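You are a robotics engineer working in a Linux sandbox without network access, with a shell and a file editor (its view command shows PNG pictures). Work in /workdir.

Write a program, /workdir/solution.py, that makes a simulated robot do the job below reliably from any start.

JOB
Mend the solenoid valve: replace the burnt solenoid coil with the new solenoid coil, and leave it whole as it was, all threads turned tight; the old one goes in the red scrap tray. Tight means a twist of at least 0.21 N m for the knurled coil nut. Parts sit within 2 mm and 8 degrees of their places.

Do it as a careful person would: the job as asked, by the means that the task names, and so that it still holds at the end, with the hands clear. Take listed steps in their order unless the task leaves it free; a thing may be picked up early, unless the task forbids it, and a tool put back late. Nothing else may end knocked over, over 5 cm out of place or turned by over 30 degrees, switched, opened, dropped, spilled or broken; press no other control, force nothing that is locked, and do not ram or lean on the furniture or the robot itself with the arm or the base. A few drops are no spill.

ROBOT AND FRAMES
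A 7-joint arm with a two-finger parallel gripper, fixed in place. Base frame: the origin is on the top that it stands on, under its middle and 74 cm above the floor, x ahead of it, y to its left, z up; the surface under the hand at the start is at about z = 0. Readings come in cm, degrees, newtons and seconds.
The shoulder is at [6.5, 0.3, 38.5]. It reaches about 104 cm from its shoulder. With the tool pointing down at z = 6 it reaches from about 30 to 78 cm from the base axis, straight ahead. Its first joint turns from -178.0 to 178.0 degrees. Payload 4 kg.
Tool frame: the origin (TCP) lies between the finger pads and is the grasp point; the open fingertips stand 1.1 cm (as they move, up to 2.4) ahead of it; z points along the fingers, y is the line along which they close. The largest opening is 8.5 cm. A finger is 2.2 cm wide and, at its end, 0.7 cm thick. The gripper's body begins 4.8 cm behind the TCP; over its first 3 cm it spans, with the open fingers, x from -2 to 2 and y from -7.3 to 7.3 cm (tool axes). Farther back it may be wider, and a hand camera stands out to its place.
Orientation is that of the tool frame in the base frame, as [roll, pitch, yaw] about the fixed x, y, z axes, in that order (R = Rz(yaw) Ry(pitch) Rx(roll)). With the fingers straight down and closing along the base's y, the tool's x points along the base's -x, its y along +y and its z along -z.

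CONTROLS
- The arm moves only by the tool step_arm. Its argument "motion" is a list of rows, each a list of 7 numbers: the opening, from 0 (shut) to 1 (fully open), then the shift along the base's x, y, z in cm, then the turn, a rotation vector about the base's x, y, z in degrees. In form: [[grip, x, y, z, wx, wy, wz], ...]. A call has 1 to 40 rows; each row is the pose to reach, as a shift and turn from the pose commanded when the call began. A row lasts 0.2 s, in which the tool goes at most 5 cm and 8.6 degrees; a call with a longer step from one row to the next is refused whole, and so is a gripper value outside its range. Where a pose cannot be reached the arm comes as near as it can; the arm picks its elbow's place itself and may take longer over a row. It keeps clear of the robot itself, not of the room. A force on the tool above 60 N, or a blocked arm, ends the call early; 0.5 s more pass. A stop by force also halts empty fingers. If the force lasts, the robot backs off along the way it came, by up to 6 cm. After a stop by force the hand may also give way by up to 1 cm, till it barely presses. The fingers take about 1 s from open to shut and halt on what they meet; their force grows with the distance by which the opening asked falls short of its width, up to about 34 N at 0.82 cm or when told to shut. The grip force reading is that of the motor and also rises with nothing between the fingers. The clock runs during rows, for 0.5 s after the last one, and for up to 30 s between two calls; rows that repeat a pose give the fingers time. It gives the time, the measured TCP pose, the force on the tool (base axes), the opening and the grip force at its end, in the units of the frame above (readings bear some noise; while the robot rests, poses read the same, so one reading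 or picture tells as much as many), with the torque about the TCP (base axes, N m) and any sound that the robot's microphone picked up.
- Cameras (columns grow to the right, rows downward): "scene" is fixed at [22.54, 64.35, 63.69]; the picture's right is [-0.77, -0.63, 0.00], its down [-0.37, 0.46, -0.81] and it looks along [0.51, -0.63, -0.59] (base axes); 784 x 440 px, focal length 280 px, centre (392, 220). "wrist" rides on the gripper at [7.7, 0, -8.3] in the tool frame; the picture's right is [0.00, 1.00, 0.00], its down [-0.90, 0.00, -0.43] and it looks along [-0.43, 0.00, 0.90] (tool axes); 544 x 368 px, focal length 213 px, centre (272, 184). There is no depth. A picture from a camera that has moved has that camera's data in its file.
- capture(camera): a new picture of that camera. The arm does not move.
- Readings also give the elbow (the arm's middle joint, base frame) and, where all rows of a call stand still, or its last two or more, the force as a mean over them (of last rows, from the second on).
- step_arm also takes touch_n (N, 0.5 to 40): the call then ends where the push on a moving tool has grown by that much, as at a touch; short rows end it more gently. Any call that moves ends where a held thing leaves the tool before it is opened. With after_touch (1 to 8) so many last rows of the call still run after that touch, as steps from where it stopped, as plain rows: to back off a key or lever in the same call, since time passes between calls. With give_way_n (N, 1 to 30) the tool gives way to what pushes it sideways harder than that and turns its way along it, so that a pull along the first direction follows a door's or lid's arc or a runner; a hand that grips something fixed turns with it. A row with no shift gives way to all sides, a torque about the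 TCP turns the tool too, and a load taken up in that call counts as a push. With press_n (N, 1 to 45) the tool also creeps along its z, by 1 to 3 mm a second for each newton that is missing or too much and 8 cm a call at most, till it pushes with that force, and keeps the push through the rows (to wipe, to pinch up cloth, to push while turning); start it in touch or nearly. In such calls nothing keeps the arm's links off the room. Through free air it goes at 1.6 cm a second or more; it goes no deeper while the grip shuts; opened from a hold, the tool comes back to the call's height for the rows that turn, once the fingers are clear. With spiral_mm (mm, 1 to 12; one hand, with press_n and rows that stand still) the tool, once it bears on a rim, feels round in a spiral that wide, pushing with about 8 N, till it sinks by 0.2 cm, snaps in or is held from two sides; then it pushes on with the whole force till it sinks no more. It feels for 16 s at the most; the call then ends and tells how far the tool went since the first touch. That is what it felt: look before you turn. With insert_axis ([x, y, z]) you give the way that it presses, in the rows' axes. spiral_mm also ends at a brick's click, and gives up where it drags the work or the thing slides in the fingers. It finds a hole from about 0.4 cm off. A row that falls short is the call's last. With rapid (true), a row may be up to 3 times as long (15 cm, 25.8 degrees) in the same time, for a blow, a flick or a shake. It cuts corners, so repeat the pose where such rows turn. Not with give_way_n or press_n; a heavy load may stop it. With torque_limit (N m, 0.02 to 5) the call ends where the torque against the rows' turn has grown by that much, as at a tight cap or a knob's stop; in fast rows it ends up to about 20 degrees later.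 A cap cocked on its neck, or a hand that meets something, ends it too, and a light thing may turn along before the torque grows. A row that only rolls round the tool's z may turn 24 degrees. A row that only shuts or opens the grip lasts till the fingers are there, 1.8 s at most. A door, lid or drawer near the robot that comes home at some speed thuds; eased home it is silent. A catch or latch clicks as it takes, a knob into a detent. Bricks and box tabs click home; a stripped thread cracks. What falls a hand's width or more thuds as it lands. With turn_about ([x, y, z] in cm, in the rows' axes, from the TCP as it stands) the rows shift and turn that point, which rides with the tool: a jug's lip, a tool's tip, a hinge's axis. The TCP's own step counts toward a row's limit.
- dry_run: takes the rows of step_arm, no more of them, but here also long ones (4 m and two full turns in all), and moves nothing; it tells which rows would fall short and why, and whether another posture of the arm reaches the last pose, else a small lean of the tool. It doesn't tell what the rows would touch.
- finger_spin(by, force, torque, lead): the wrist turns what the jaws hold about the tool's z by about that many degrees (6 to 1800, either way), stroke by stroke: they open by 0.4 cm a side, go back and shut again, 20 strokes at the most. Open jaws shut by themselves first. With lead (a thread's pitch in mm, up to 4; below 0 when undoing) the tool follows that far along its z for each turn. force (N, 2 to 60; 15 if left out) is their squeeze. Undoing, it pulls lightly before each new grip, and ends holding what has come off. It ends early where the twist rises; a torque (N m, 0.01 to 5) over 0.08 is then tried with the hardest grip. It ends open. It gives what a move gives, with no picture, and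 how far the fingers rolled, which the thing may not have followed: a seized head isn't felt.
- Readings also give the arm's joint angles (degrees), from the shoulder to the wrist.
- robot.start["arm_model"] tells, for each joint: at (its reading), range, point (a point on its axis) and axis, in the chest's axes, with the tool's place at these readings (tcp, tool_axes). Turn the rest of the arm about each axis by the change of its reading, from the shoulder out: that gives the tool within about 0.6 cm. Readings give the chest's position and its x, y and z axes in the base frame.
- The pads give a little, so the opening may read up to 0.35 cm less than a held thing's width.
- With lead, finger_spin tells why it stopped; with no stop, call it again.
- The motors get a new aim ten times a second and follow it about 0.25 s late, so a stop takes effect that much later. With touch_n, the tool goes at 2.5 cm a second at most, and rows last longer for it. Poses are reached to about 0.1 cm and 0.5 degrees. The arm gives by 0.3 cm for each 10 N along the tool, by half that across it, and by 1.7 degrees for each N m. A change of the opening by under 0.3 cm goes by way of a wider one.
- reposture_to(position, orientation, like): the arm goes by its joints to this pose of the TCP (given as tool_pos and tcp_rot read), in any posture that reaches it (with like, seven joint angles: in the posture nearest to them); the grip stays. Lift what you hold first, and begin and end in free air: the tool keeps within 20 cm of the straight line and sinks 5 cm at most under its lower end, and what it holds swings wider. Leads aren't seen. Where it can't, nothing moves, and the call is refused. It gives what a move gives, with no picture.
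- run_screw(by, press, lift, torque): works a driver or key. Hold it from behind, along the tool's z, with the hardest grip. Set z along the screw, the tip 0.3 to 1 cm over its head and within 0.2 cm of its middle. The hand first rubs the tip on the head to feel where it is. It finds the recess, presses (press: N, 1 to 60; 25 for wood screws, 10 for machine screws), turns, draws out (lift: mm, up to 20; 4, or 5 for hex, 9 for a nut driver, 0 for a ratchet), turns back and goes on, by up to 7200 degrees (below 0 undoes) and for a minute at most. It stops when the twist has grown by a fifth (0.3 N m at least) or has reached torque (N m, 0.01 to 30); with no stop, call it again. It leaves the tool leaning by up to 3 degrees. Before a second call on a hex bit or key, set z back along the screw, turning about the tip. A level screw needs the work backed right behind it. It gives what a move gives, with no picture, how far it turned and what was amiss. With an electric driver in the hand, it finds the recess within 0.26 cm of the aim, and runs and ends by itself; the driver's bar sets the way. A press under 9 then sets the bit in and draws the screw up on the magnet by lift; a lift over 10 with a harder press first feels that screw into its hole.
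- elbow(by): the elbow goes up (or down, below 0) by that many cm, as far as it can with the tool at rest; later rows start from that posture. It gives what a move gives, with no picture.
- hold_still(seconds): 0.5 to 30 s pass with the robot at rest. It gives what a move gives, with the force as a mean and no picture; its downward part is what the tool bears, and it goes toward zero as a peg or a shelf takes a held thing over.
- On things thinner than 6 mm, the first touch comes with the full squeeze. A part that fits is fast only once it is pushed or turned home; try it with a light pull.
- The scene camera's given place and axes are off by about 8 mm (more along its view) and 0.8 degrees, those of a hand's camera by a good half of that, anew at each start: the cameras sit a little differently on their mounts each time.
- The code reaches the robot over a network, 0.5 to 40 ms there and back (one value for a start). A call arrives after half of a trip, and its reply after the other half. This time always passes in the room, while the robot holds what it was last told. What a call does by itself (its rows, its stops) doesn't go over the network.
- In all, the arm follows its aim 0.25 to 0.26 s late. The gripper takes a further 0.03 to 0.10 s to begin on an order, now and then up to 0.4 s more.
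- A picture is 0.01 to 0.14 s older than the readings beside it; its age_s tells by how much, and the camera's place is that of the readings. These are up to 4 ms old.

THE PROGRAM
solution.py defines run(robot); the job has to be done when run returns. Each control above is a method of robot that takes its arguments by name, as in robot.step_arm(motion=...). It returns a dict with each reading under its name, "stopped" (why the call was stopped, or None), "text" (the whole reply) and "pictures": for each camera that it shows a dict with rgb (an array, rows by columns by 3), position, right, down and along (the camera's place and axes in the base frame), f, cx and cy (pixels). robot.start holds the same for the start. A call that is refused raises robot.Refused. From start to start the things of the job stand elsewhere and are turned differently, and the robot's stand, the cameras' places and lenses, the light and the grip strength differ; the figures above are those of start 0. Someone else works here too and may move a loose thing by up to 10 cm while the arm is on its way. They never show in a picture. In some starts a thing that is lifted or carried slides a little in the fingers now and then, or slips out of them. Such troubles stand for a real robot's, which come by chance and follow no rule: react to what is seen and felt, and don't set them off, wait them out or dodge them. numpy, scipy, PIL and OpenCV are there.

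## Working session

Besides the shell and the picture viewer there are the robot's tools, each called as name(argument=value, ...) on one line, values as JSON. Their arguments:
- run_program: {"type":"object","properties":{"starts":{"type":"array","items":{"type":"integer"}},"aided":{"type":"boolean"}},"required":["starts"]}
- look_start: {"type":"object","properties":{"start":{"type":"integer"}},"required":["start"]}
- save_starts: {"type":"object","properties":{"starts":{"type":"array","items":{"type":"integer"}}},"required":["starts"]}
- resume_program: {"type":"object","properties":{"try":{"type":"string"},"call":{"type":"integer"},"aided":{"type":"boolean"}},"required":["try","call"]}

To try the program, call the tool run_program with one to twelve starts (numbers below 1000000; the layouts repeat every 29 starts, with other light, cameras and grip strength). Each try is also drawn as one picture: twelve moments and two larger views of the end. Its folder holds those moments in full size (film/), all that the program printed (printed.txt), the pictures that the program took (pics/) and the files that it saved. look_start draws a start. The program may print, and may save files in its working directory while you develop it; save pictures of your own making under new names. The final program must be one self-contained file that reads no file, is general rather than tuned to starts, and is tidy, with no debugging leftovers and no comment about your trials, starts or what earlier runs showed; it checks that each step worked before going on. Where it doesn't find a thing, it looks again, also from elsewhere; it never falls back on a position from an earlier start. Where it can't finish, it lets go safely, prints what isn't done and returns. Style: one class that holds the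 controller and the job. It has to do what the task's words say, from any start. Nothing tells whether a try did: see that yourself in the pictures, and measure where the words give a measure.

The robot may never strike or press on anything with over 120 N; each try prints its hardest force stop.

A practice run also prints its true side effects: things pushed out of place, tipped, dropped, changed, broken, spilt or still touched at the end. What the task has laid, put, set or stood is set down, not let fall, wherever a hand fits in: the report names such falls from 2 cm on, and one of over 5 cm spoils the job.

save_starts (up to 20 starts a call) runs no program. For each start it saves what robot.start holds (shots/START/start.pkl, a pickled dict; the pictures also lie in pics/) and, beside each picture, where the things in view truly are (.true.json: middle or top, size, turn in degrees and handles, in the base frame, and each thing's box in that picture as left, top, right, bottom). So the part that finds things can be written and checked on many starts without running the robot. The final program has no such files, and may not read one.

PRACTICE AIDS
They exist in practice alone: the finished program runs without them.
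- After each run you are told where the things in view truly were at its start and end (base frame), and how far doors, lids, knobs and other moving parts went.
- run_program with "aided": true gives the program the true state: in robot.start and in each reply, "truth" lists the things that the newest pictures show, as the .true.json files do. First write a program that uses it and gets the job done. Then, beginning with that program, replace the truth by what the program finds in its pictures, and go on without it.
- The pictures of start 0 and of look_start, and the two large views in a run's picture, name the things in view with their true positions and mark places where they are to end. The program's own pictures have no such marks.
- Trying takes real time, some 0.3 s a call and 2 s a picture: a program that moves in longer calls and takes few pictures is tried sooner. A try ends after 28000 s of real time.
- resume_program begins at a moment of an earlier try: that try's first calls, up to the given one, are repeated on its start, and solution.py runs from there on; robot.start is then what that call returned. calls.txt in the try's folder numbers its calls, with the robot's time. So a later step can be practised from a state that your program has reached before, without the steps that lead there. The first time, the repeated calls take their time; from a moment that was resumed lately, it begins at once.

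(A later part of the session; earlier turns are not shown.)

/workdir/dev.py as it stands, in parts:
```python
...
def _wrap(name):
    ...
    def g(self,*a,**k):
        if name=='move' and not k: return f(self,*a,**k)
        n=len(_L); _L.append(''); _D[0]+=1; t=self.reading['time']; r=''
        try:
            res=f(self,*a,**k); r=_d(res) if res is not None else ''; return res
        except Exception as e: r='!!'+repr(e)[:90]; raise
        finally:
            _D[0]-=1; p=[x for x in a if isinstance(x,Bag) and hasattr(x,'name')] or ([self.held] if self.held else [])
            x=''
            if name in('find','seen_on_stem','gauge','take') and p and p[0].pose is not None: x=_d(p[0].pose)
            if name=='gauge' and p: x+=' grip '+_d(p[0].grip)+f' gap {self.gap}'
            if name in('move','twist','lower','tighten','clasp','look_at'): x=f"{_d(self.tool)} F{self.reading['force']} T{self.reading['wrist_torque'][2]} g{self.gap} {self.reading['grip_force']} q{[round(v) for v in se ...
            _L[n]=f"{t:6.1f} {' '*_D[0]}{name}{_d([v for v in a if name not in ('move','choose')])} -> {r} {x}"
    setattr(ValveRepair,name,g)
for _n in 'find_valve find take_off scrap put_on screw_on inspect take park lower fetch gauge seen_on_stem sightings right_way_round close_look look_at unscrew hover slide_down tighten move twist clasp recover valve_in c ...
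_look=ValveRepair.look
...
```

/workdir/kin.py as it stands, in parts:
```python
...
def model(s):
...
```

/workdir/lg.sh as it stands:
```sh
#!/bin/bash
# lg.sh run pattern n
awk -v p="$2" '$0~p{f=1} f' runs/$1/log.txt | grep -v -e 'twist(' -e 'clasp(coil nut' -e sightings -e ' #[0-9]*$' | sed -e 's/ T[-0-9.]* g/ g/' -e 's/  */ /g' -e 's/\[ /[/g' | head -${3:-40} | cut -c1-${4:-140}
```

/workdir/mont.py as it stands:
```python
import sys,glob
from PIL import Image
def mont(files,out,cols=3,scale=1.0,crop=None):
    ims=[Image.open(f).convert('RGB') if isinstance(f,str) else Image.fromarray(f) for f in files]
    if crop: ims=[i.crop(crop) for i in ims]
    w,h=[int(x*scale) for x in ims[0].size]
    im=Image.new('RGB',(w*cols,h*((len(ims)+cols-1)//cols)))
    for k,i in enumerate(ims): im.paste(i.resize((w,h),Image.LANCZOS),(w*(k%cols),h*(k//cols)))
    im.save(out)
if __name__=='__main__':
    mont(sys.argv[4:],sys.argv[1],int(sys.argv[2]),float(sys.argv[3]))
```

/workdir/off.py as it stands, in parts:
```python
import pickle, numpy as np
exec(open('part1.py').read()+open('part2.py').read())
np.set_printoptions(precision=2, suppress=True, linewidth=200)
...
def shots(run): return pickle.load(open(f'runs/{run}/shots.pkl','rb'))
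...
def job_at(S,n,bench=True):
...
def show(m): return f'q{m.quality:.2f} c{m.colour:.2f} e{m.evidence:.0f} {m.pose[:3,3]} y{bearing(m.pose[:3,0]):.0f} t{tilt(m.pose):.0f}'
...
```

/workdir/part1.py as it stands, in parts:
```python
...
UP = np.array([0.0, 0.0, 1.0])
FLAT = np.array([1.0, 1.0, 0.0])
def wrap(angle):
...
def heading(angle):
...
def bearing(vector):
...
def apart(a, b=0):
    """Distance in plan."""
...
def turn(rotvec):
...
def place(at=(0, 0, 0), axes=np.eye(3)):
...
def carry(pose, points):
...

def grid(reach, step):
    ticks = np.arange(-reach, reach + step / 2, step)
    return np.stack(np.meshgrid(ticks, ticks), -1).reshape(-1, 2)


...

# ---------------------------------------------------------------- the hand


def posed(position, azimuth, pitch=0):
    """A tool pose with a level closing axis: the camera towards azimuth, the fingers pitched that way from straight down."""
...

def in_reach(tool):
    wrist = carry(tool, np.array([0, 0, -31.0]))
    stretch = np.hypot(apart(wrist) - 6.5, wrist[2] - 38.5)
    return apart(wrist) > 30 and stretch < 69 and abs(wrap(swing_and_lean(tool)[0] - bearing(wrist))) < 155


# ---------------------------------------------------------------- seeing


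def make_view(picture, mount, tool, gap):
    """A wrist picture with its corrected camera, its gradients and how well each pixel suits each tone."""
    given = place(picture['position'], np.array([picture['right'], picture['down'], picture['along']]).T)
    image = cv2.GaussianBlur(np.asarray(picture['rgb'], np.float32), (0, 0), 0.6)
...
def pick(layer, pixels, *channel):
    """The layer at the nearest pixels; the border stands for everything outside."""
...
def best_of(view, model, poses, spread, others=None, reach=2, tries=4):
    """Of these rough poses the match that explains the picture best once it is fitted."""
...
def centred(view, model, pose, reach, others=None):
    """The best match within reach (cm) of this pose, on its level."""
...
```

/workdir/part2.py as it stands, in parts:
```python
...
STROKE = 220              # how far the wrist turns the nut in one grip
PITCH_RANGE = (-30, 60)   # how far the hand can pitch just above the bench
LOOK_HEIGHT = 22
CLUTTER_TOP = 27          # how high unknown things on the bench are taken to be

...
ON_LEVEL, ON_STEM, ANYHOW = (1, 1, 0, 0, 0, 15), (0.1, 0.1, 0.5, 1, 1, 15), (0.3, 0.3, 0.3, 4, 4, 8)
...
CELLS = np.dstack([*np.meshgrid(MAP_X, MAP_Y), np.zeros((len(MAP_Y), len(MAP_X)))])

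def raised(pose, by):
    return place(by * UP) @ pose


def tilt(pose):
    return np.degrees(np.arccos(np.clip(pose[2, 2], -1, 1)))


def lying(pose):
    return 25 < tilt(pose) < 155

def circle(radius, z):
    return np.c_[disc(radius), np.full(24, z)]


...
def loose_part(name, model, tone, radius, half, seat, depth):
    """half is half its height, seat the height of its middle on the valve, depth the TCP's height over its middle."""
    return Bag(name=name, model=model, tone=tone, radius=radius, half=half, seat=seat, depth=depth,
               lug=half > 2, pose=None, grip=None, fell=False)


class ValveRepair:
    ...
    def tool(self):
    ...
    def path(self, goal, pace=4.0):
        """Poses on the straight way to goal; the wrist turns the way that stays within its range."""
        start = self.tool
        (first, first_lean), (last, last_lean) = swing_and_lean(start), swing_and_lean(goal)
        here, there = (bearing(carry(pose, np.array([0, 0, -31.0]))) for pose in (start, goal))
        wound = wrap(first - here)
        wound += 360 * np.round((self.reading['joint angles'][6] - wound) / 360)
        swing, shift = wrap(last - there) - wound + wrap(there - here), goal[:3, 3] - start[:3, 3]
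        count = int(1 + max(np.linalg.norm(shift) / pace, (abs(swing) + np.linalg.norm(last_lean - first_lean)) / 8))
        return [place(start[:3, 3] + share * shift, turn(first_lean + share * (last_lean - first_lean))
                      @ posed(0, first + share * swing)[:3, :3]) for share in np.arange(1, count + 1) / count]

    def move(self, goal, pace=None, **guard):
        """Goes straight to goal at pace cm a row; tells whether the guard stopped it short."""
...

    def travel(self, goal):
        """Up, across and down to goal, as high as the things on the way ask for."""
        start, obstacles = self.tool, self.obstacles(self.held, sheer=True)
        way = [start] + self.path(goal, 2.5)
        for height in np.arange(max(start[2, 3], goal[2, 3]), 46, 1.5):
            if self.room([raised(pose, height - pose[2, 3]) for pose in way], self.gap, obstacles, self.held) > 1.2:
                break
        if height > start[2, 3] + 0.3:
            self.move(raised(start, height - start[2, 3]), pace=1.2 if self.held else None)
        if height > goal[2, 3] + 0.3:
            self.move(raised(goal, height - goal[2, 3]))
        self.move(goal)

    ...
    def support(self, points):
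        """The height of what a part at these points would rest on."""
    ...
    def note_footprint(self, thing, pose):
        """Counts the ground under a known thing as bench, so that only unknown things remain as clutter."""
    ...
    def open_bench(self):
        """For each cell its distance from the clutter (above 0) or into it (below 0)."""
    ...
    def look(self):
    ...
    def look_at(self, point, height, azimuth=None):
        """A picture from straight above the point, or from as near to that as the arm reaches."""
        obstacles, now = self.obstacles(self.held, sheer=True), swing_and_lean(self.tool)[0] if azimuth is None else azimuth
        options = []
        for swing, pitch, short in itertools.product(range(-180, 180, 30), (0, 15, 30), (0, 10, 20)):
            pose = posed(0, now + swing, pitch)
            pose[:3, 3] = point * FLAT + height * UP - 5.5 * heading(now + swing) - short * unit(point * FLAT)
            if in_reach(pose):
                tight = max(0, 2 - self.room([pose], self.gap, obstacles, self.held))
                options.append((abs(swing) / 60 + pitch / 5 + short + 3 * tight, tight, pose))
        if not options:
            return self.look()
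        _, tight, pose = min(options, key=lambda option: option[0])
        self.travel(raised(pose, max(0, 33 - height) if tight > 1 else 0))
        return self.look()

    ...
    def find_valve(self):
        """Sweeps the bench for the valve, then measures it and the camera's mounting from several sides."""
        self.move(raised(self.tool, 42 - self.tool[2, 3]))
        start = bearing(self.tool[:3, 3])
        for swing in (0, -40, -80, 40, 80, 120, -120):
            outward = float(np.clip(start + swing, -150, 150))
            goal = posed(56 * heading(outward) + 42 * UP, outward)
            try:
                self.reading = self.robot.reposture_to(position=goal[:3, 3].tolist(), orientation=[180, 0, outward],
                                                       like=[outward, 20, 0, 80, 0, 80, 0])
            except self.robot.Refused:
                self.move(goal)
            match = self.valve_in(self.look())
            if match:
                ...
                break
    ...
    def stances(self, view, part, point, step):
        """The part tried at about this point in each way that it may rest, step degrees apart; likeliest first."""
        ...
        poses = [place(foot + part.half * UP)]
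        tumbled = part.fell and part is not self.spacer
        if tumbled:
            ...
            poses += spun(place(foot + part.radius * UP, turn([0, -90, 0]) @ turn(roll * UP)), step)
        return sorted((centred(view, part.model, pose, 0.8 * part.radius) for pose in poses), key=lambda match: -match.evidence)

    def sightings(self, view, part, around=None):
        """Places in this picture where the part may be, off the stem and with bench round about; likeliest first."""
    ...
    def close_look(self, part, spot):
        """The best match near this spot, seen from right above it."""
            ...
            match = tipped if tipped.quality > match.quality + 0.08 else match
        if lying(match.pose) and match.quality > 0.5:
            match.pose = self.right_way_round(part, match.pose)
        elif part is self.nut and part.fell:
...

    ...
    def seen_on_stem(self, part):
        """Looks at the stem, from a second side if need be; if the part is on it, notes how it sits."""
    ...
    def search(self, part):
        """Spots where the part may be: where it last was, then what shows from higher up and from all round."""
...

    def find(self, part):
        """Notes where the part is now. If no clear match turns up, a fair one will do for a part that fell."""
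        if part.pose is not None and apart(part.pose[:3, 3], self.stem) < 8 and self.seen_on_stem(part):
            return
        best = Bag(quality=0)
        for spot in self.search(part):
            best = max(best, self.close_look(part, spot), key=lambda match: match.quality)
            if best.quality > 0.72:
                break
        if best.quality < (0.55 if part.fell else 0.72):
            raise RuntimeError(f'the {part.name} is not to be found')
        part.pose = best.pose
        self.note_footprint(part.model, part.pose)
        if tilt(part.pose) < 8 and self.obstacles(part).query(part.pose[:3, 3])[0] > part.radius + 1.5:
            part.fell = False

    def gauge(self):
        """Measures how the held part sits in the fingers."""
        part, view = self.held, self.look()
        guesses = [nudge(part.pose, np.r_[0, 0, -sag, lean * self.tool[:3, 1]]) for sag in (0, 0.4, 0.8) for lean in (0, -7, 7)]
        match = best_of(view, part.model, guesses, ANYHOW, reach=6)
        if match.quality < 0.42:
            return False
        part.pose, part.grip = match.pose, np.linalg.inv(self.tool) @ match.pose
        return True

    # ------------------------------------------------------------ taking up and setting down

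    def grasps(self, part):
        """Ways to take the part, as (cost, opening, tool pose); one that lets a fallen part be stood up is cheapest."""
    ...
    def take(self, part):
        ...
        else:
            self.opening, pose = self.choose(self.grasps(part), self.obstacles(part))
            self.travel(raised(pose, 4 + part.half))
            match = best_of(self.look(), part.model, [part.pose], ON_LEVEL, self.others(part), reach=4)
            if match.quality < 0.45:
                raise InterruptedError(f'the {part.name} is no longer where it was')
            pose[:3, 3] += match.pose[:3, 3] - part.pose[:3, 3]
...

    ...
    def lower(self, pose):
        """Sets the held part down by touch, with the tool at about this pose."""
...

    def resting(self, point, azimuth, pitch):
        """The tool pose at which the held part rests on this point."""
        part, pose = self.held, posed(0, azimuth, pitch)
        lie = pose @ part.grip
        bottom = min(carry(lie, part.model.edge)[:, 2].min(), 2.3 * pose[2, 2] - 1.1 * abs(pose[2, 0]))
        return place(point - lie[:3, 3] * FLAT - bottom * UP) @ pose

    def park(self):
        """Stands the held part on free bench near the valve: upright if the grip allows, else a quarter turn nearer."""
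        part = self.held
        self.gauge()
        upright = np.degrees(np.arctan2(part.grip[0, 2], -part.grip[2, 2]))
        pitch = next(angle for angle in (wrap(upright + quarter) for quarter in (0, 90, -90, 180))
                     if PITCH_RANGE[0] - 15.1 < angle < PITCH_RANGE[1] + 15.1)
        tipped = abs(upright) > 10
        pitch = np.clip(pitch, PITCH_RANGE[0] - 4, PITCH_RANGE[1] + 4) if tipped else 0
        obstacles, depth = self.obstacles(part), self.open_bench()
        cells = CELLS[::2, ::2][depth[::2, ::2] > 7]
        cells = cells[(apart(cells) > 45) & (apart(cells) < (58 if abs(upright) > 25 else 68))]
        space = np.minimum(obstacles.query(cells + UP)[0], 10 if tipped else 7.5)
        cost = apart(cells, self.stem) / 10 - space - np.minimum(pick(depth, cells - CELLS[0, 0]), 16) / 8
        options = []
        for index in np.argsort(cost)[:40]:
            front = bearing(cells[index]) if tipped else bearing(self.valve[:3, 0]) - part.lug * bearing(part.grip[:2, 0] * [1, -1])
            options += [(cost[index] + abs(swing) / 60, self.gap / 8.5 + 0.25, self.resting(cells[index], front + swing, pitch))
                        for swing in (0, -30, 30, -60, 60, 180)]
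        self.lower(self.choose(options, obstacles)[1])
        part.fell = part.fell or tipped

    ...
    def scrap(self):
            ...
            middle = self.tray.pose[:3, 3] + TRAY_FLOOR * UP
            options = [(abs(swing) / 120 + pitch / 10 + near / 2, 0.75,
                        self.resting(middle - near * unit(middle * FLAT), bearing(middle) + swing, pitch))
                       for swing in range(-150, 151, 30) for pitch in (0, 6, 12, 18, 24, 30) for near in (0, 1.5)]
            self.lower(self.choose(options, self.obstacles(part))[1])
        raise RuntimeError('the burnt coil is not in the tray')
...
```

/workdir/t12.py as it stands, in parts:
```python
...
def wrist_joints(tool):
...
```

View /workdir/v/a.png

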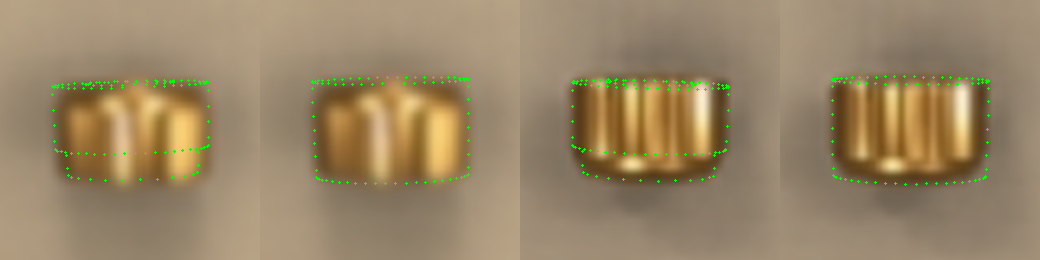

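```bash
cd /workdir && cp part1.py part1_v2.py && cp part2.py part2_v2.py && cat > ed.py <<'E'
import re
def sub(path, old, new):
    s=open(path).read()
    assert s.count(old)==1,(s.count(old),old[:70])
    open(path,'w').write(s.replace(old,new))
def subdef(path, name, new, indent='    '):
    s=open(path).read()
    m=re.search(rf'^{indent}def {name}\(.*?(?=^{indent}def |^{indent}# ---|^{indent}@|^def |^# ---|^class |\Z)',s,re.S|re.M)
    tail=m.group(0)[len(m.group(0).rstrip('\n')):]
    open(path,'w').write(s[:m.start()]+new.strip('\n')+tail+s[m.end():])
E
cat > e1.py <<'E'
from ed import *
sub('part1.py','''# ---------------------------------------------------------------- the hand

''','''# ---------------------------------------------------------------- the arm and the hand

SHOULDER = np.array([6.5, 0.3, 38.5])
UPPER_ARM, FOREARM, WRIST = 42.1, 31.45, np.array([0, 0, -31.0])

''')
subdef('part1.py','in_reach','''
def in_reach(tool):
    """Whether the arm gets there with its elbow up, and without folding its wrist back or winding it to a stop."""
    span = carry(tool, WRIST) - SHOULDER
    stretch = np.linalg.norm(span)
    if not 26 < stretch < 69:
        return False
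    slope = np.arccos(span[2] / stretch) + np.arccos((FOREARM ** 2 + stretch ** 2 - UPPER_ARM ** 2) / (2 * FOREARM * stretch))
    hand = turn([0, -np.degrees(slope), 0]) @ turn(-bearing(span) * UP) @ tool[:3, :3]
    roll, bend, spin = bearing(hand[:, 2]), tilt(hand), bearing(hand[2] * [1, -1, 0])
    return abs(wrap(roll + spin)) < 155 if bend < 15 else abs(roll) < 85 and bend < 110 and abs(spin) < 156
''',indent='')
sub('part1.py','''def grid(reach, step):''','''def raised(pose, by):
    return place(by * UP) @ pose


def tilt(pose):
    return np.degrees(np.arccos(np.clip(pose[2, 2], -1, 1)))


def grid(reach, step):''')
sub('part2.py','''def raised(pose, by):
    return place(by * UP) @ pose


def tilt(pose):
    return np.degrees(np.arccos(np.clip(pose[2, 2], -1, 1)))


''','')
sub('part2.py','''def circle(''','''def righting(grip):
    """The pitch of the hand at which a part that is gripped like this stands upright."""
    return np.degrees(np.arctan2(grip[0, 2], -grip[2, 2]))


def lowest_corner(tool, gap):
    return tool[2, 3] + 2.35 * tool[2, 2] - 1.1 * abs(tool[2, 0]) - (gap / 2 + 0.7) * abs(tool[2, 1])


def circle(''')
sub('part2.py',"PITCH_RANGE = (-30, 60)   # how far the hand can pitch just above the bench","PITCHES = (-30, -15, 0, 15, 30, 38, 45, 52, 60)   # of the hand just above the bench")
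sub('part2.py',"lug=half > 2, pose","lug=half > 2, tumbles=half > 0.8, pose")
sub('part2.py',"bearing(carry(pose, np.array([0, 0, -31.0])))","bearing(carry(pose, WRIST) - SHOULDER)")
sub('part2.py','''    def travel(self, goal):
        """Up, across and down to goal, as high as the things on the way ask for."""
''','''    def overlook(self, outward):
        """Takes the hand high over the bench in this direction, with the arm in its plain posture."""
        with contextlib.suppress(InterruptedError):
            self.move(raised(self.tool, 42 - self.tool[2, 3]))
        goal = posed(56 * heading(outward) + 42 * UP, outward)
        try:
            self.reading = self.robot.reposture_to(position=goal[:3, 3].tolist(), orientation=[180, 0, outward],
                                                   like=[outward, 20, 0, 80, 0, 80, 0])
        except self.robot.Refused:
            self.move(goal)

    def travel(self, goal):
        """Up, across and down to goal, as high as the things on the way ask for. A contorted arm is unwound first."""
        joints = self.reading['joint angles']
        if not self.held and (abs(joints[2]) > 85 or abs(joints[4]) > 100 or joints[5] < 0):
            self.overlook(bearing(self.tool[:3, 3]))
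''')
sub('part2.py','''        self.move(raised(self.tool, 42 - self.tool[2, 3]))
        start = bearing(self.tool[:3, 3])
        for swing in (0, -40, -80, 40, 80, 120, -120):
            outward = float(np.clip(start + swing, -150, 150))
            goal = posed(56 * heading(outward) + 42 * UP, outward)
            try:
                self.reading = self.robot.reposture_to(position=goal[:3, 3].tolist(), orientation=[180, 0, outward],
                                                       like=[outward, 20, 0, 80, 0, 80, 0])
            except self.robot.Refused:
                self.move(goal)
''','''        start = bearing(self.tool[:3, 3])
        for swing in (0, -40, -80, 40, 80, 120, -120):
            self.overlook(float(np.clip(start + swing, -150, 150)))
''')
sub('part2.py',"tumbled = part.fell and part is not self.spacer","tumbled = part.fell and part.tumbles")
sub('part2.py','''        return sorted((centred(view, part.model, pose, 0.8 * part.radius) for pose in poses), key=lambda match: -match.evidence)
''','''        matches = [centred(view, part.model, pose, 0.8 * part.radius) for pose in poses]
        enough = max(match.colour for match in matches) - 0.25
        return sorted((match for match in matches if match.colour > enough), key=lambda match: -match.evidence)
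''')
sub('part2.py','''        if lying(match.pose) and match.quality > 0.5:
''','''        if lying(match.pose) and part is self.nut:
            match.quality += KNURL_ALLOWANCE
        if lying(match.pose) and match.quality > 0.55:
''')
sub('part2.py','''CLUTTER_TOP = 27 ''','''KNURL_ALLOWANCE = 0.22    # the quality that the stripes of a lying nut take from its match
CLUTTER_TOP = 27 ''')
subdef('part2.py','find','''
    def find(self, part):
        """Notes where the part is now. Failing a clear match it may have been knocked over, and a fair one will do."""
        if part.pose is not None and apart(part.pose[:3, 3], self.stem) < 8 and self.seen_on_stem(part):
            return
        best = Bag(quality=0)
        for spot in self.search(part):
            best = max(best, self.close_look(part, spot), key=lambda match: match.quality)
            if best.quality > 0.72:
                break
        if best.quality < 0.72 and not part.fell:
            part.fell = True
            return self.find(part)
        if best.quality < 0.55:
            raise RuntimeError(f'the {part.name} is not to be found')
        part.pose = best.pose
        self.note_footprint(part.model, part.pose)
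        if tilt(part.pose) < 8 and self.obstacles(part).query(part.pose[:3, 3])[0] > part.radius + 1.5:
            part.fell = False
''')
subdef('part2.py','gauge','''
    def gauge(self):
        """Measures how the held part sits in the fingers, where it may have sagged or swung."""
        part, view = self.held, self.look()
        pads = self.tool @ place(1.6 * UP)
        guesses = [raised(pads @ place(axes=turn([0, lean, 0])) @ np.linalg.inv(pads) @ part.pose, -sag)
                   for sag in (0, 0.4, 0.8) for lean in (range(-60, 61, 10) if part.fell else (0, -7, 7))]
        match = best_of(view, part.model, guesses, ANYHOW, reach=6)
        if match.quality < 0.42:
            return False
        part.pose, part.grip = match.pose, np.linalg.inv(self.tool) @ match.pose
        return True
''')
subdef('part2.py','grasps','''
    def pinch(self, part, axes, depth):
        """The tool pose with these axes whose fingers come to depth along the part's axis, but no farther than its lug lets them."""
        fingers, axis = axes[:, 2], part.pose[:3, 2]
        end = axis if fingers @ axis < 0.05 else -axis
        aslant = fingers - (fingers @ end) * end
        if part.lug and abs(axes[:, 1] @ part.pose[:3, 0]) > 0.6:
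            depth = max(depth, 1.35)
        tip = part.pose[:3, 3] + (depth + 1.1 * np.linalg.norm(aslant)) * end + aslant
        pose = place(tip - 2.2 * fingers, axes)
        return raised(pose, max(0, self.support(tip) + 0.1 - lowest_corner(pose, 2 * part.radius)))

    def grasps(self, part):
        """Ways to take a part off the bench, as (cost, tool pose); for a fallen one the cheapest lets it be stood up."""
        lug = bearing(part.pose[:3, 0] if part.lug else self.valve[:3, 0])
        if tilt(part.pose) < 25:
            for swing, pitch in itertools.product(range(-180, 180, 10), (0, 12, 20, 28, 36)):
                pose = self.pinch(part, posed(0, lug + swing, pitch)[:3, :3], part.depth - 2.2)
                awkward = not in_reach(posed(self.stem + 15 * UP, bearing(self.valve[:3, 0]) + swing))
                yield abs(swing) / 120 + part.lug * ((35 < abs(swing) < 145) + 3 * awkward) + 3 * (pitch > 0) + pitch / 10, pose
            return
        axis = part.pose[:3, 2]
        ways = ([(bearing(axis) + swing, roll) for swing in (0, 180) for roll in (0, -12, 12, -24, 24)] if lying(part.pose)
                else [(lug + swing, 0) for swing in range(0, 360, 15)])
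        for (azimuth, roll), pitch in itertools.product(ways, PITCHES):
            pose = self.pinch(part, turn(roll * axis) @ posed(0, azimuth, pitch)[:3, :3], -1)
            upright = righting(np.linalg.inv(pose) @ part.pose)
            cost = min(extra + np.abs(wrap(upright + quarter - np.array(PITCHES))).min() / 10
                       for quarter, extra in ((0, 0), (90, 3), (-90, 3)))
            yield cost * (part is not self.burnt) + abs(pitch) / 40 + abs(roll) / 10 + part.lug * abs(pose[:3, 1] @ part.pose[:3, 0]), pose
''')
subdef('part2.py','choose','''
    def choose(self, options, gap, obstacles):
        """Of these (cost, tool pose) the best pose that the arm reaches with room around the hand."""
        best, least = None, np.inf
        for cost, pose in sorted(options, key=lambda option: option[0]):
            if cost < least and in_reach(pose) and in_reach(raised(pose, 15)):
                room = self.room([raised(pose, rise) for rise in (0, 2, 5, 9)], gap, obstacles)
                cost += 2 * max(0, 1.5 - room) + 20 * max(0, -room)
                if cost < least:
                    best, least = pose, cost
        if best is None:
            raise RuntimeError('a place that the hand has to go to is out of reach')
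        return best
''')
sub('part2.py','''            self.opening, pose = self.choose(self.grasps(part), self.obstacles(part))
''','''            self.opening = (2 * part.radius + 2.2) / 8.5
            pose = self.choose(self.grasps(part), 8.5 * self.opening, self.obstacles(part))
''')
sub('part2.py',"            if match.quality < 0.45:\n","            if match.quality < (0.3 if part.fell else 0.45):\n")
subdef('part2.py','resting','''
    def resting(self, point, azimuth, pitch):
        """The tool pose at which the held part rests on this point."""
        part, pose = self.held, posed(0, azimuth, pitch)
        lie = pose @ part.grip
        bottom = min(carry(lie, part.model.edge)[:, 2].min(), lowest_corner(pose, self.gap))
        return place(point - lie[:3, 3] * FLAT - bottom * UP) @ pose

    def footings(self, outward):
        """Ways to set the held part down, as (cost, azimuth, pitch).

        Within 30 degrees of upright it rights itself. Else it is laid down with its top outward, ready for a better grip.
        """
        part = self.held
        if tilt(part.grip) > 170:
            front = bearing(self.valve[:3, 0]) + part.lug * bearing(part.grip[:3, 0])
            return [(abs(swing) / 60, front + swing, 0) for swing in (0, -30, 30, -60, 60, 180)]
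        ways = []
        for swing, pitch in itertools.product(range(-135, 136, 15), PITCHES):
            lie = posed(0, outward + swing, pitch) @ part.grip
            cost = abs(pitch) / 40 + abs(swing) / 120
            if tilt(lie) < 30:
                ways.append((cost + tilt(lie) / 12, outward + swing, pitch))
            elif abs(tilt(lie) - 90) < 25:
                askew = abs(wrap(bearing(lie[:3, 2]) - outward))
                ways.append((cost + 5 + abs(tilt(lie) - 90) / 5 + askew / 60, outward + swing, pitch))
        return ways or [(abs(swing) / 60, outward + swing, 0) for swing in (0, -60, 60)]
''')
subdef('part2.py','park','''
    def park(self):
        """Sets the held part down on free bench near the valve, as nearly upright as the grip allows."""
        part = self.held
        self.gauge()
        tipped, obstacles, depth = tilt(part.grip) <= 170, self.obstacles(part), self.open_bench()
        cells = CELLS[::3, ::3][depth[::3, ::3] > 7]
        cells = cells[(apart(cells) > 45) & (apart(cells) < (62 if tipped else 68))]
        space = np.minimum(obstacles.query(cells + UP)[0], 10 if tipped else 7.5)
        cost = apart(cells, self.stem) / 10 - space - np.minimum(pick(depth, cells - CELLS[0, 0]), 16) / 8
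        options = [(cost[index] + extra, self.resting(cells[index], azimuth, pitch))
                   for index in np.argsort(cost)[:30] for extra, azimuth, pitch in self.footings(bearing(cells[index]))]
        part.fell = part.fell or tipped
        self.lower(self.choose(options, self.gap + 2.1, obstacles))
''')
sub('part2.py','''            options = [(abs(swing) / 120 + pitch / 10 + near / 2, 0.75,
''','''            options = [(abs(swing) / 120 + pitch / 10 + near / 2,
''')
sub('part2.py',"self.lower(self.choose(options, self.obstacles(part))[1])","self.lower(self.choose(options, self.gap + 2.1, self.obstacles(part)))")
E
python3 e1.py && cat > t10.py <<'E'
from off import *
import t12
rs=np.random.RandomState(0)
for p,a,r in ((0,0,50),(0,150,50),(0,160,50),(0,100,33),(45,90,58),(-30,30,55),(30,0,55),(30,0,85),(60,100,58)):
    print(p,a,r,in_reach(posed([r,0,4],a,p)),t12.wrist_joints(posed([r,0,4],a,p)))
for run,n in (('022_start1',52),('022_start2',95)):
    S=shots(run); job,v=job_at(S,n); p=job.nut; p.fell=True
    T=[t for t in S[n]['truth'] if 'nut' in t['name']][0]
    c=np.array(T['centre'])
    print([show(m) for m in job.stances(v,p,c,15)[:2]], job.sightings(v,p,c))
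# front formula check
g=np.linalg.inv(posed(0,40))@place(axes=turn(10*UP)); print(bearing(g[:3,0]), bearing(g[:2,0]*[1,-1]), tilt(g))
E
OMP_NUM_THREADS=1 python3 t10.py
```

```text
0 0 50 True (np.float64(43.641608586302134), array([-0.  , 19.51, -0.4 ]))
0 150 50 True (np.float64(43.641608586302134), array([   0.  ,   19.51, -150.4 ]))
0 160 50 False (np.float64(43.641608586302134), array([   0.  ,   19.51, -160.4 ]))
0 100 33 True (np.float64(26.73181624955551), array([180.  ,   9.87,  79.35]))
45 90 58 True (np.float64(57.48252587675705), array([  46.84,   62.88, -147.32]))
-30 30 55 True (np.float64(62.83773433133144), array([-11.77,  74.49, -17.12]))
30 0 55 False (np.float64(33.87715544884318), array([179.52,  33.21, 179.95]))
30 0 85 True (np.float64(63.46386106521637), array([ 0.46, 17.44, -0.67]))
60 100 58 True (np.float64(65.03943891777854), array([  44.95,   86.86, -148.06]))
['q0.51 c0.70 e17 [53.91 20.37  1.5 ] y45 t90', 'q0.45 c0.62 e12 [53.75 20.36  1.5 ] y30 t90'] [array([53.78, 20.35,  1.5 ]), array([53.71, 20.32,  1.5 ])]
['q0.46 c0.83 e6 [34.42 46.06  1.5 ] y45 t90', 'q0.44 c0.80 e5 [34.46 46.1   1.5 ] y60 t90'] [array([34.46, 46.1 ,  1.5 ]), array([34.35, 46.25,  1.5 ])]
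29.999999999999993 -29.999999999999993 180.0
```

```bash
cd /workdir && cat > e2.py <<'E'
from ed import *
sub('part2.py','''        ways = []
        for swing, pitch in itertools.product(range(-135, 136, 15), PITCHES):
''','''        ways, exact = [], np.clip(righting(part.grip), PITCHES[0], PITCHES[-1])
        for swing, pitch in itertools.product(range(-135, 136, 15), (*PITCHES, exact)):
''')
sub('part2.py',"cost + tilt(lie) / 12,","cost + tilt(lie) / 9,")
sub('dev.py',"recover valve_in choose'","recover valve_in choose overlook'")
sub('dev.py',"'clasp','look_at')","'clasp','look_at','overlook')")
E
python3 e2.py && (cat part1.py part2.py dev.py fault2.py; echo '_SEED=1') > solution.py && python3 -c "import ast;ast.parse(open('/workdir/solution.py').read())"
```

```text
(no output)
```

run_program(starts=[0,1,2,5,9,10,12,16,21,24], aided=true)

```text
start 0: the program ran to its end; ended at 984 s after 507 calls; force stops 0; side effects: none; picture: runs/023_start0/film.png
truly, at the start (base frame, cm): solenoid coil middle [53.4, -3.5, 2.2], turned 136.0 degrees; coil spacer middle [52.3, -15.6, 10.3], turned -45.0 degrees; solenoid coil middle [52.0, -15.9, 12.8], turned -45.0 degrees; knurled coil nut middle [52.3, -15.6, 15.8], turned -45.0 degrees; burnt solenoid coil middle [52.0, -15.9, 7.7], turned -45.0 degrees; red scrap tray top [73.5, -32.5, 0.4], turned -45.0 degrees; leaflet middle [70.3, 6.7, 13.3], turned -53.0 degrees
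truly, at the end (base frame, cm): solenoid coil middle [52.0, -15.9, 7.7], turned -45.0 degrees; coil spacer middle [52.3, -15.6, 10.2], turned -45.0 degrees; solenoid coil middle [52.0, -15.9, 12.8], turned -46.0 degrees; knurled coil nut middle [52.3, -15.6, 15.8], turned -13.0 degrees; burnt solenoid coil middle [73.7, -32.4, 2.6], turned 68.0 degrees; red scrap tray top [73.5, -32.5, 0.4], turned -45.0 degrees; leaflet middle [70.3, 6.7, 13.3], turned -53.0 degrees; scrap tray middle [73.5, -32.5, 1.5], turned -45.0 degrees
Stopped: the sound coil does not look right on the valve. Not done: check the valve.
real 1083 troubles ["the sound coil slipped out of the fingers'", "the new coil slipped out of the fingers') ", 'sound coil does not look right on the valv']

start 1: the program ran to its end; ended at 883 s after 462 calls; force stops 0; side effects: none; picture: runs/023_start1/film.png
truly, at the start (base frame, cm): solenoid coil middle [42.0, 13.1, 2.2], turned -67.0 degrees; coil spacer middle [43.8, 31.1, 10.3], turned 45.0 degrees; solenoid coil middle [44.2, 30.8, 12.8], turned 45.0 degrees; knurled coil nut middle [43.8, 31.1, 15.8], turned 45.0 degrees; burnt solenoid coil middle [44.2, 30.8, 7.7], turned 45.0 degrees; red scrap tray top [60.8, 52.3, 0.4], turned 45.0 degrees; leaflet middle [19.5, 40.9, 13.3], turned 35.0 degrees
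truly, at the end (base frame, cm): solenoid coil middle [44.1, 30.8, 7.7], turned 47.0 degrees; coil spacer middle [43.8, 31.2, 10.2], turned 103.0 degrees; solenoid coil middle [44.2, 30.7, 12.8], turned 44.0 degrees; knurled coil nut middle [43.8, 31.1, 15.8], turned -146.0 degrees; burnt solenoid coil middle [60.9, 52.4, 2.6], turned 130.0 degrees; red scrap tray top [60.8, 52.3, 0.4], turned 45.0 degrees; leaflet middle [19.5, 40.9, 13.3], turned 35.0 degrees; scrap tray middle [60.8, 52.3, 1.5], turned 45.0 degrees
Stopped: the sound coil does not look right on the valve. Not done: check the valve.
real 971 troubles ["the coil nut slipped out of the fingers') ", "the sound coil slipped out of the fingers'", "the spacer slipped out of the fingers') ", "the fingers missed the spacer') ", "the spacer slipped out of the fingers') ", "the sound coil slipped out of the fingers'"]

start 2: the program ran to its end; ended at 898 s after 475 calls; force stops 0; side effects: none; picture: runs/023_start2/film.png
truly, at the start (base frame, cm): solenoid coil middle [32.2, 49.7, 2.2], turned 20.0 degrees; coil spacer middle [19.0, 53.0, 10.3], turned 90.0 degrees; solenoid coil middle [19.5, 53.0, 12.8], turned 90.0 degrees; knurled coil nut middle [19.0, 53.0, 15.8], turned 90.0 degrees; burnt solenoid coil middle [19.5, 53.0, 7.7], turned 90.0 degrees; red scrap tray top [16.0, 80.0, 0.4], turned 90.0 degrees; leaflet middle [-15.6, 46.0, 13.3], turned 88.0 degrees
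truly, at the end (base frame, cm): solenoid coil middle [19.4, 53.0, 7.7], turned 91.0 degrees; coil spacer middle [19.1, 53.0, 10.2], turned 90.0 degrees; solenoid coil middle [19.5, 53.0, 12.8], turned 89.0 degrees; knurled coil nut middle [19.0, 53.0, 15.8], turned 27.0 degrees; burnt solenoid coil middle [15.9, 80.1, 2.6], turned 168.0 degrees; red scrap tray top [16.0, 80.0, 0.4], turned 90.0 degrees; scrap tray middle [16.0, 80.0, 1.5], turned 90.0 degrees; leaflet middle [-15.6, 46.0, 13.3], turned 88.0 degrees
Stopped: the new coil does not look right on the valve. Not done: check the valve.
real 1051 troubles ["the coil nut slipped out of the fingers') ", "the new coil slipped out of the fingers') ", "the fingers missed the new coil') ", "the coil nut slipped out of the fingers') ", "new coil does not look right on the valve'"]

start 5: the program ran to its end; ended at 1168 s after 576 calls; force stops 1, the hardest at 60 N; side effects: none; picture: runs/023_start5/film.png
truly, at the start (base frame, cm): solenoid coil middle [55.3, 17.7, 2.2], turned 156.0 degrees; coil spacer middle [48.0, 26.0, 10.3], turned 0.0 degrees; solenoid coil middle [48.0, 25.5, 12.8], turned 0.0 degrees; knurled coil nut middle [48.0, 26.0, 15.8], turned 0.0 degrees; burnt solenoid coil middle [48.0, 25.5, 7.7], turned 0.0 degrees; red scrap tray top [75.0, 29.0, 0.4], turned 0.0 degrees
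truly, at the end (base frame, cm): solenoid coil middle [48.0, 25.5, 7.7], turned 0.0 degrees; coil spacer middle [48.0, 26.0, 10.2], turned 0.0 degrees; solenoid coil middle [48.0, 25.5, 12.8], turned 0.0 degrees; knurled coil nut middle [48.0, 26.0, 15.8], turned 79.0 degrees; burnt solenoid coil middle [75.2, 29.2, 2.6], turned 111.0 degrees; red scrap tray top [75.0, 29.0, 0.4], turned 0.0 degrees; scrap tray middle [75.0, 29.0, 1.5], turned 0.0 degrees; leaflet middle [51.9, 60.0, 13.3], turned -16.0 degrees
Stopped: the sound coil does not look right on the valve. Not done: check the valve.
real 1224 troubles ["the sound coil slipped out of the fingers'", "the new coil slipped out of the fingers') ", "the fingers missed the new coil') ", "the sound coil slipped out of the fingers'", "the sound coil slipped out of the fingers'", "the sound coil is no longer where it was')"]

start 9: the program ran to its end; ended at 670 s after 351 calls; force stops 0; side effects: none; picture: runs/023_start9/film.png
truly, at the start (base frame, cm): solenoid coil middle [16.9, 70.4, 2.2], turned 99.0 degrees; coil spacer middle [26.0, 52.0, 10.3], turned -90.0 degrees; solenoid coil middle [25.5, 52.0, 12.8], turned -90.0 degrees; knurled coil nut middle [26.0, 52.0, 15.8], turned -90.0 degrees; burnt solenoid coil middle [25.5, 52.0, 7.7], turned -90.0 degrees; red scrap tray top [29.0, 25.0, 0.4], turned -90.0 degrees
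truly, at the end (base frame, cm): solenoid coil middle [25.5, 52.0, 7.7], turned -91.0 degrees; coil spacer middle [25.9, 52.0, 10.2], turned -89.0 degrees; solenoid coil middle [25.5, 52.0, 12.8], turned -90.0 degrees; knurled coil nut middle [26.0, 52.0, 15.8], turned -72.0 degrees; burnt solenoid coil middle [29.4, 25.4, 2.6], turned 131.0 degrees; red scrap tray top [29.0, 25.0, 0.4], turned -90.0 degrees; leaflet middle [56.3, 61.5, 13.3], turned -85.0 degrees; scrap tray middle [29.0, 25.0, 1.5], turned -90.0 degrees
Stopped: the sound coil does not look right on the valve. Not done: check the valve.
real 750 troubles ["the coil nut slipped out of the fingers') ", "the sound coil slipped out of the fingers'", "the new coil slipped out of the fingers') ", 'sound coil does not look right on the valv']

start 10: the program ran to its end; ended at 771 s after 392 calls; force stops 0; side effects: none; picture: runs/023_start10/film.png
truly, at the start (base frame, cm): solenoid coil middle [61.3, 37.5, 2.2], turned -143.0 degrees; coil spacer middle [55.2, 18.4, 10.3], turned -135.0 degrees; solenoid coil middle [54.8, 18.7, 12.8], turned -135.0 degrees; knurled coil nut middle [55.2, 18.4, 15.8], turned -135.0 degrees; burnt solenoid coil middle [54.8, 18.7, 7.7], turned -135.0 degrees; red scrap tray top [38.2, -2.8, 0.4], turned -135.0 degrees
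truly, at the end (base frame, cm): solenoid coil middle [54.8, 18.7, 7.7], turned -135.0 degrees; solenoid coil middle [54.8, 18.8, 12.8], turned -135.0 degrees; knurled coil nut middle [55.2, 18.4, 15.8], turned -151.0 degrees; burnt solenoid coil middle [38.7, -2.5, 2.6], turned 86.0 degrees; red scrap tray top [38.2, -2.8, 0.4], turned -135.0 degrees; leaflet middle [84.9, 6.3, 13.3], turned -139.0 degrees; scrap tray middle [38.2, -2.8, 1.5], turned -135.0 degrees
Stopped: the sound coil does not look right on the valve. Not done: check the valve.
real 878 troubles ["the coil nut slipped out of the fingers') ", "the new coil slipped out of the fingers') ", 'sound coil does not look right on the valv']

start 12: the program ran to its end; ended at 858 s after 435 calls; force stops 0; side effects: none; picture: runs/023_start12/film.png
truly, at the start (base frame, cm): solenoid coil middle [42.3, 30.5, 2.2], turned -25.0 degrees; coil spacer middle [34.0, 38.0, 10.3], turned 90.0 degrees; solenoid coil middle [34.5, 38.0, 12.8], turned 90.0 degrees; knurled coil nut middle [34.0, 38.0, 15.8], turned 90.0 degrees; burnt solenoid coil middle [34.5, 38.0, 7.7], turned 90.0 degrees; red scrap tray top [31.0, 65.0, 0.4], turned 90.0 degrees
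truly, at the end (base frame, cm): solenoid coil middle [34.4, 38.0, 7.7], turned 87.0 degrees; solenoid coil middle [34.5, 38.0, 12.8], turned 89.0 degrees; knurled coil nut middle [34.0, 38.0, 15.8], turned 56.0 degrees; burnt solenoid coil middle [31.2, 65.5, 2.6], turned 155.0 degrees; red scrap tray top [31.0, 65.0, 0.4], turned 90.0 degrees; leaflet middle [4.8, 44.3, 13.3], turned 100.0 degrees; scrap tray middle [31.0, 65.0, 1.5], turned 90.0 degrees
Stopped: the new coil does not look right on the valve. Not done: check the valve.
real 964 troubles ["the coil nut slipped out of the fingers') ", "the new coil slipped out of the fingers') ", "new coil does not look right on the valve'"]

start 16: the program ran to its end; ended at 1088 s after 621 calls; force stops 2, the hardest at 66 N; side effects: none; picture: runs/023_start16/film.png
truly, at the start (base frame, cm): solenoid coil middle [37.6, 31.7, 2.2], turned 90.0 degrees; coil spacer middle [43.0, 21.0, 10.3], turned 0.0 degrees; solenoid coil middle [43.0, 20.5, 12.8], turned 0.0 degrees; knurled coil nut middle [43.0, 21.0, 15.8], turned 0.0 degrees; burnt solenoid coil middle [43.0, 20.5, 7.7], turned 0.0 degrees; red scrap tray top [70.0, 24.0, 0.4], turned 0.0 degrees; leaflet middle [50.1, 47.8, 13.3], turned -8.0 degrees
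truly, at the end (base frame, cm): solenoid coil middle [43.0, 20.5, 7.7], turned 0.0 degrees; coil spacer middle [43.0, 21.0, 10.3], turned 0.0 degrees; solenoid coil middle [26.5, 60.5, 1.9], turned 95.0 degrees; knurled coil nut middle [44.9, 6.7, 0.9], turned 167.0 degrees; burnt solenoid coil middle [70.2, 24.2, 2.6], turned 109.0 degrees; red scrap tray top [70.0, 24.0, 0.4], turned 0.0 degrees; leaflet middle [60.9, 56.7, 13.3], turned -16.0 degrees; leaflet middle [43.0, 95.1, 13.3], turned 180.0 degrees
Stopped: the fingers met something on their way to the sound coil. Not done: fit the sound coil; screw the nut tight; check the tray; check the valve.
real 1168 troubles ["the sound coil slipped out of the fingers'", "the new coil slipped out of the fingers') ", "the sound coil found no footing') ", 'stopped in row 4: the force on the tool pa', 'stopped in row 5: the force on the tool pa', "the sound coil is no longer where it was')"]

start 21: the program ran to its end; ended at 855 s after 477 calls; force stops 0; side effects: none; picture: runs/023_start21/film.png
truly, at the start (base frame, cm): solenoid coil middle [41.0, 36.8, 2.2], turned -20.0 degrees; coil spacer middle [34.0, 48.0, 10.3], turned 90.0 degrees; solenoid coil middle [34.5, 48.0, 12.8], turned 90.0 degrees; knurled coil nut middle [34.0, 48.0, 15.8], turned 90.0 degrees; burnt solenoid coil middle [34.5, 48.0, 7.7], turned 90.0 degrees; red scrap tray top [31.0, 75.0, 0.4], turned 90.0 degrees; leaflet middle [1.3, 48.6, 13.3], turned 95.0 degrees
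truly, at the end (base frame, cm): solenoid coil middle [34.5, 48.0, 7.7], turned 90.0 degrees; coil spacer middle [34.0, 48.0, 10.3], turned 89.0 degrees; solenoid coil middle [34.5, 48.0, 12.9], turned 90.0 degrees; knurled coil nut middle [47.6, 34.2, 0.9], turned 50.0 degrees; burnt solenoid coil middle [31.2, 75.1, 2.6], turned 158.0 degrees
Stopped: the coil nut could not be gripped straight. Not done: screw the nut tight; check the tray; check the valve.
real 979 troubles ["the coil nut slipped out of the fingers') ", "the new coil slipped out of the fingers') ", "coil nut could not be gripped straight') "]

start 24: the program ran to its end; ended at 1341 s after 725 calls; force stops 1, the hardest at 68 N; side effects: none; picture: runs/023_start24/film.png
truly, at the start (base frame, cm): solenoid coil middle [51.1, -28.1, 2.2], turned 128.0 degrees; coil spacer middle [53.0, -19.0, 10.3], turned 0.0 degrees; solenoid coil middle [53.0, -19.5, 12.8], turned 0.0 degrees; knurled coil nut middle [53.0, -19.0, 15.8], turned 0.0 degrees; burnt solenoid coil middle [53.0, -19.5, 7.7], turned 0.0 degrees; red scrap tray top [80.0, -16.0, 0.4], turned 0.0 degrees; leaflet middle [45.5, 14.2, 13.3], turned 17.0 degrees
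truly, at the end (base frame, cm): solenoid coil middle [53.0, -19.5, 7.7], turned 0.0 degrees; coil spacer middle [53.0, -19.0, 10.2], turned -8.0 degrees; solenoid coil middle [53.0, -19.5, 12.8], turned 0.0 degrees; knurled coil nut middle [53.0, -19.0, 15.8], turned 52.0 degrees; burnt solenoid coil middle [79.7, -16.0, 2.6], turned 78.0 degrees; red scrap tray top [80.0, -16.0, 0.4], turned 0.0 degrees; scrap tray middle [80.0, -16.0, 1.5], turned 0.0 degrees; leaflet middle [45.5, 14.2, 13.3], turned 17.0 degrees
Stopped: the new coil does not look right on the valve. Not done: check the valve.
real 1540 troubles ["the coil nut slipped out of the fingers') ", 'stopped in row 3: the held thing left the ', "the new coil slipped out of the fingers') ", "the sound coil slipped out of the fingers'", "the sound coil slipped out of the fingers'", "the coil nut is no longer where it was') "]
```

```bash
cd /workdir && ./lg.sh 023_start16 'put_on\\(sound' 400 150 | grep -v -e look_at -e 'choose' -e 'move() -> False' -e close_look -e right_way | head -44
```

```text
 640.2 put_on(sound coil) -> !!InterruptedError('the sound coil found no footing') 
 640.2 fetch(sound coil) -> !!InterruptedError('the sound coil found no footing') 
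 640.2 find(sound coil) -> [54.49 -1.2 2.1 ]y-75t90
 649.1 take(sound coil) -> [54.41 -1.19 7.1 ]y-75t90
 659.4 clasp(sound coil) -> [52.02 -1.82 3.35]y14t180 F[-0.3, -0.6, 1.1] g4.09 42.7 q[12, 56, 22, 104, -42, 29, 53]
 662.8 park() -> 
 662.8 gauge() -> True [54.37 -1.16 6.91]y-74t90 grip [2.43 -0.04 1.44]y89t90 gap 4.09
 662.8 lower([58.94 5.53 3.53]y142t180) -> [59. 5.34 9.44]y142t180 F[0.2, 0.4, -0.2] g5.8 0.1 q[4, 52, -4, 88, 4, 40, 133]
 668.7 move() -> True [59.06 5.52 3.33]y142t180 F[0.2, -0.6, -2.5] g4.09 42.6 q[4, 59, -2, 88, 4, 34, 133]
 675.6 find(sound coil) -> [57.2 7.19 2.1 ]y54t90
 685.0 take(sound coil) -> [57.28 7.24 7.08]y53t90
 694.0 clasp(sound coil) -> [54.89 8.97 3.29]y144t165 F[-0.7, 0.0, -1.1] g4.08 41.3 q[25, 55, 10, 107, 18, 11, 108]
 697.5 park() -> 
 697.5 gauge() -> False [57.28 7.24 7.08]y53t90 grip [-2.57 -0. 1.91]y86t105 gap 4.08
 697.5 lower([56.96 7.37 5.79]y-83t120) -> [57.14 7.38 11.63]y-83t120 F[-0.6, 0.7, 0.4] g5.8 0.1 q[67, 98, 84, 74, -35, 74, -90]
 709.9 move() -> True [57.11 7.44 5.7 ]y-83t120 F[0.2, -1.0, 0.3] g4.08 42.1 q[66, 103, 82, 70, -38, 74, -94]
 716.6 find(sound coil) -> [57.26 7.27 2.14]y-163t180
 720.7 take(sound coil) -> [57.27 7.22 7.09]y-147t180
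 734.2 clasp(sound coil) -> [57.97 7.45 3.67]y17t150 F[0.9, 0.6, 0.2] g4.2 41.4 q[23, 82, 42, 45, -34, 93, 23]
 737.7 park() -> 
 737.7 gauge() -> True [57.05 7.08 7.1 ]y-147t179 grip [0.02 0.07 1.75]y162t31 gap 4.2
 737.7 lower([59.5 8.44 4.05]y-68t120) -> [59.59 8.69 9.72]y-68t120 F[-0.2, 1.1, 0.1] g5.93 0.0 q[73, 101, 83, 82, -40, 58, -81]
 747.2 move() -> True [59.5 8.5 3.81]y-68t120 F[0.4, 0.5, 0.1] g4.2 41.3 q[72, 106, 82, 78, -43, 58, -85]
 754.0 find(sound coil) -> [60.05 7.09 2.1 ]y-158t90
 764.7 take(sound coil) -> [59.79 8.19 7.2 ]y-159t90
 774.1 clasp(sound coil) -> [61.1 4.96 3.14]y-68t150 F[-0.6, 1.0, 0.3] g4.16 41.8 q[11, 78, 46, 66, -69, 85, -24]
 777.6 park() -> !!InterruptedError('the sound coil found no footing') 
 777.6 gauge() -> True [59.38 9.01 7.34]y-156t93 grip [-3.29 0.07 2.96]y108t118 gap 4.16
 777.6 lower([56.96 7.92 6.55]y-83t120) -> !!InterruptedError('the sound coil found no footing') [56.83 7.82 5.02]y-83t120 F[0.0, -0.1, -2.6] g4.16 41
 791.2 recover() -> 
 793.4 park() -> !!InterruptedError('the sound coil slipped out of the fingers') 
 793.4 gauge() -> True [57.3 7.14 7.51]y151t4 grip [-3.15 -0.27 2.58]y113t123 gap 4.16
 793.4 lower([11.48 45.86 6.27]y-15t123) -> !!InterruptedError('the sound coil slipped out of the fingers') [11.34 46.09 35.77]y-14t123 F[0.2, 0.0, 0.
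 810.1 put_on(sound coil) -> !!InterruptedError('stopped in row 4: the force on the tool passed its limit at 62 N (the re 
 810.1 fetch(sound coil) -> !!InterruptedError('stopped in row 4: the force on the tool passed its limit at 62 N (the re 
 810.1 find(sound coil) -> [18.39 68.99 2.1 ]y-1t90
 810.1 overlook(76.19) -> [13.37 54.35 42.04]y76t180 F[-0.4, 0.9, 0.0] g5.05 0.0 q[91, 34, 18, 58, -10, 90, 0]
 837.0 take(sound coil) -> [18.44 68.88 7.07]y-1t90
 851.0 clasp(sound coil) -> [18.6 65.67 3.28]y-98t148 F[-0.5, 0.1, 2.0] g4.21 41.6 q[66, 64, -7, 86, -73, 15, -93]
 854.5 park() -> 
 854.5 gauge() -> False [18.44 68.88 7.07]y-1t90 grip [-2.28 -0. 2.69]y-86t120 gap 4.21
 854.5 lower([13.87 46.37 5.48]y-18t120) -> [14.09 46.44 11.56]y-17t120 F[0.1, -0.2, -0.1] g5.9 0.0 q[132, 80, 51, 76, -1, 70, -118]
 861.2 move() -> True [14.03 46.29 5.6 ]y-18t120 F[-0.2, -0.9, 1.2] g4.21 41.5 q[132, 86, 49, 73, -4, 68, -121]
 867.9 find(sound coil) -> [15.24 45.84 2.14]y66t180
```

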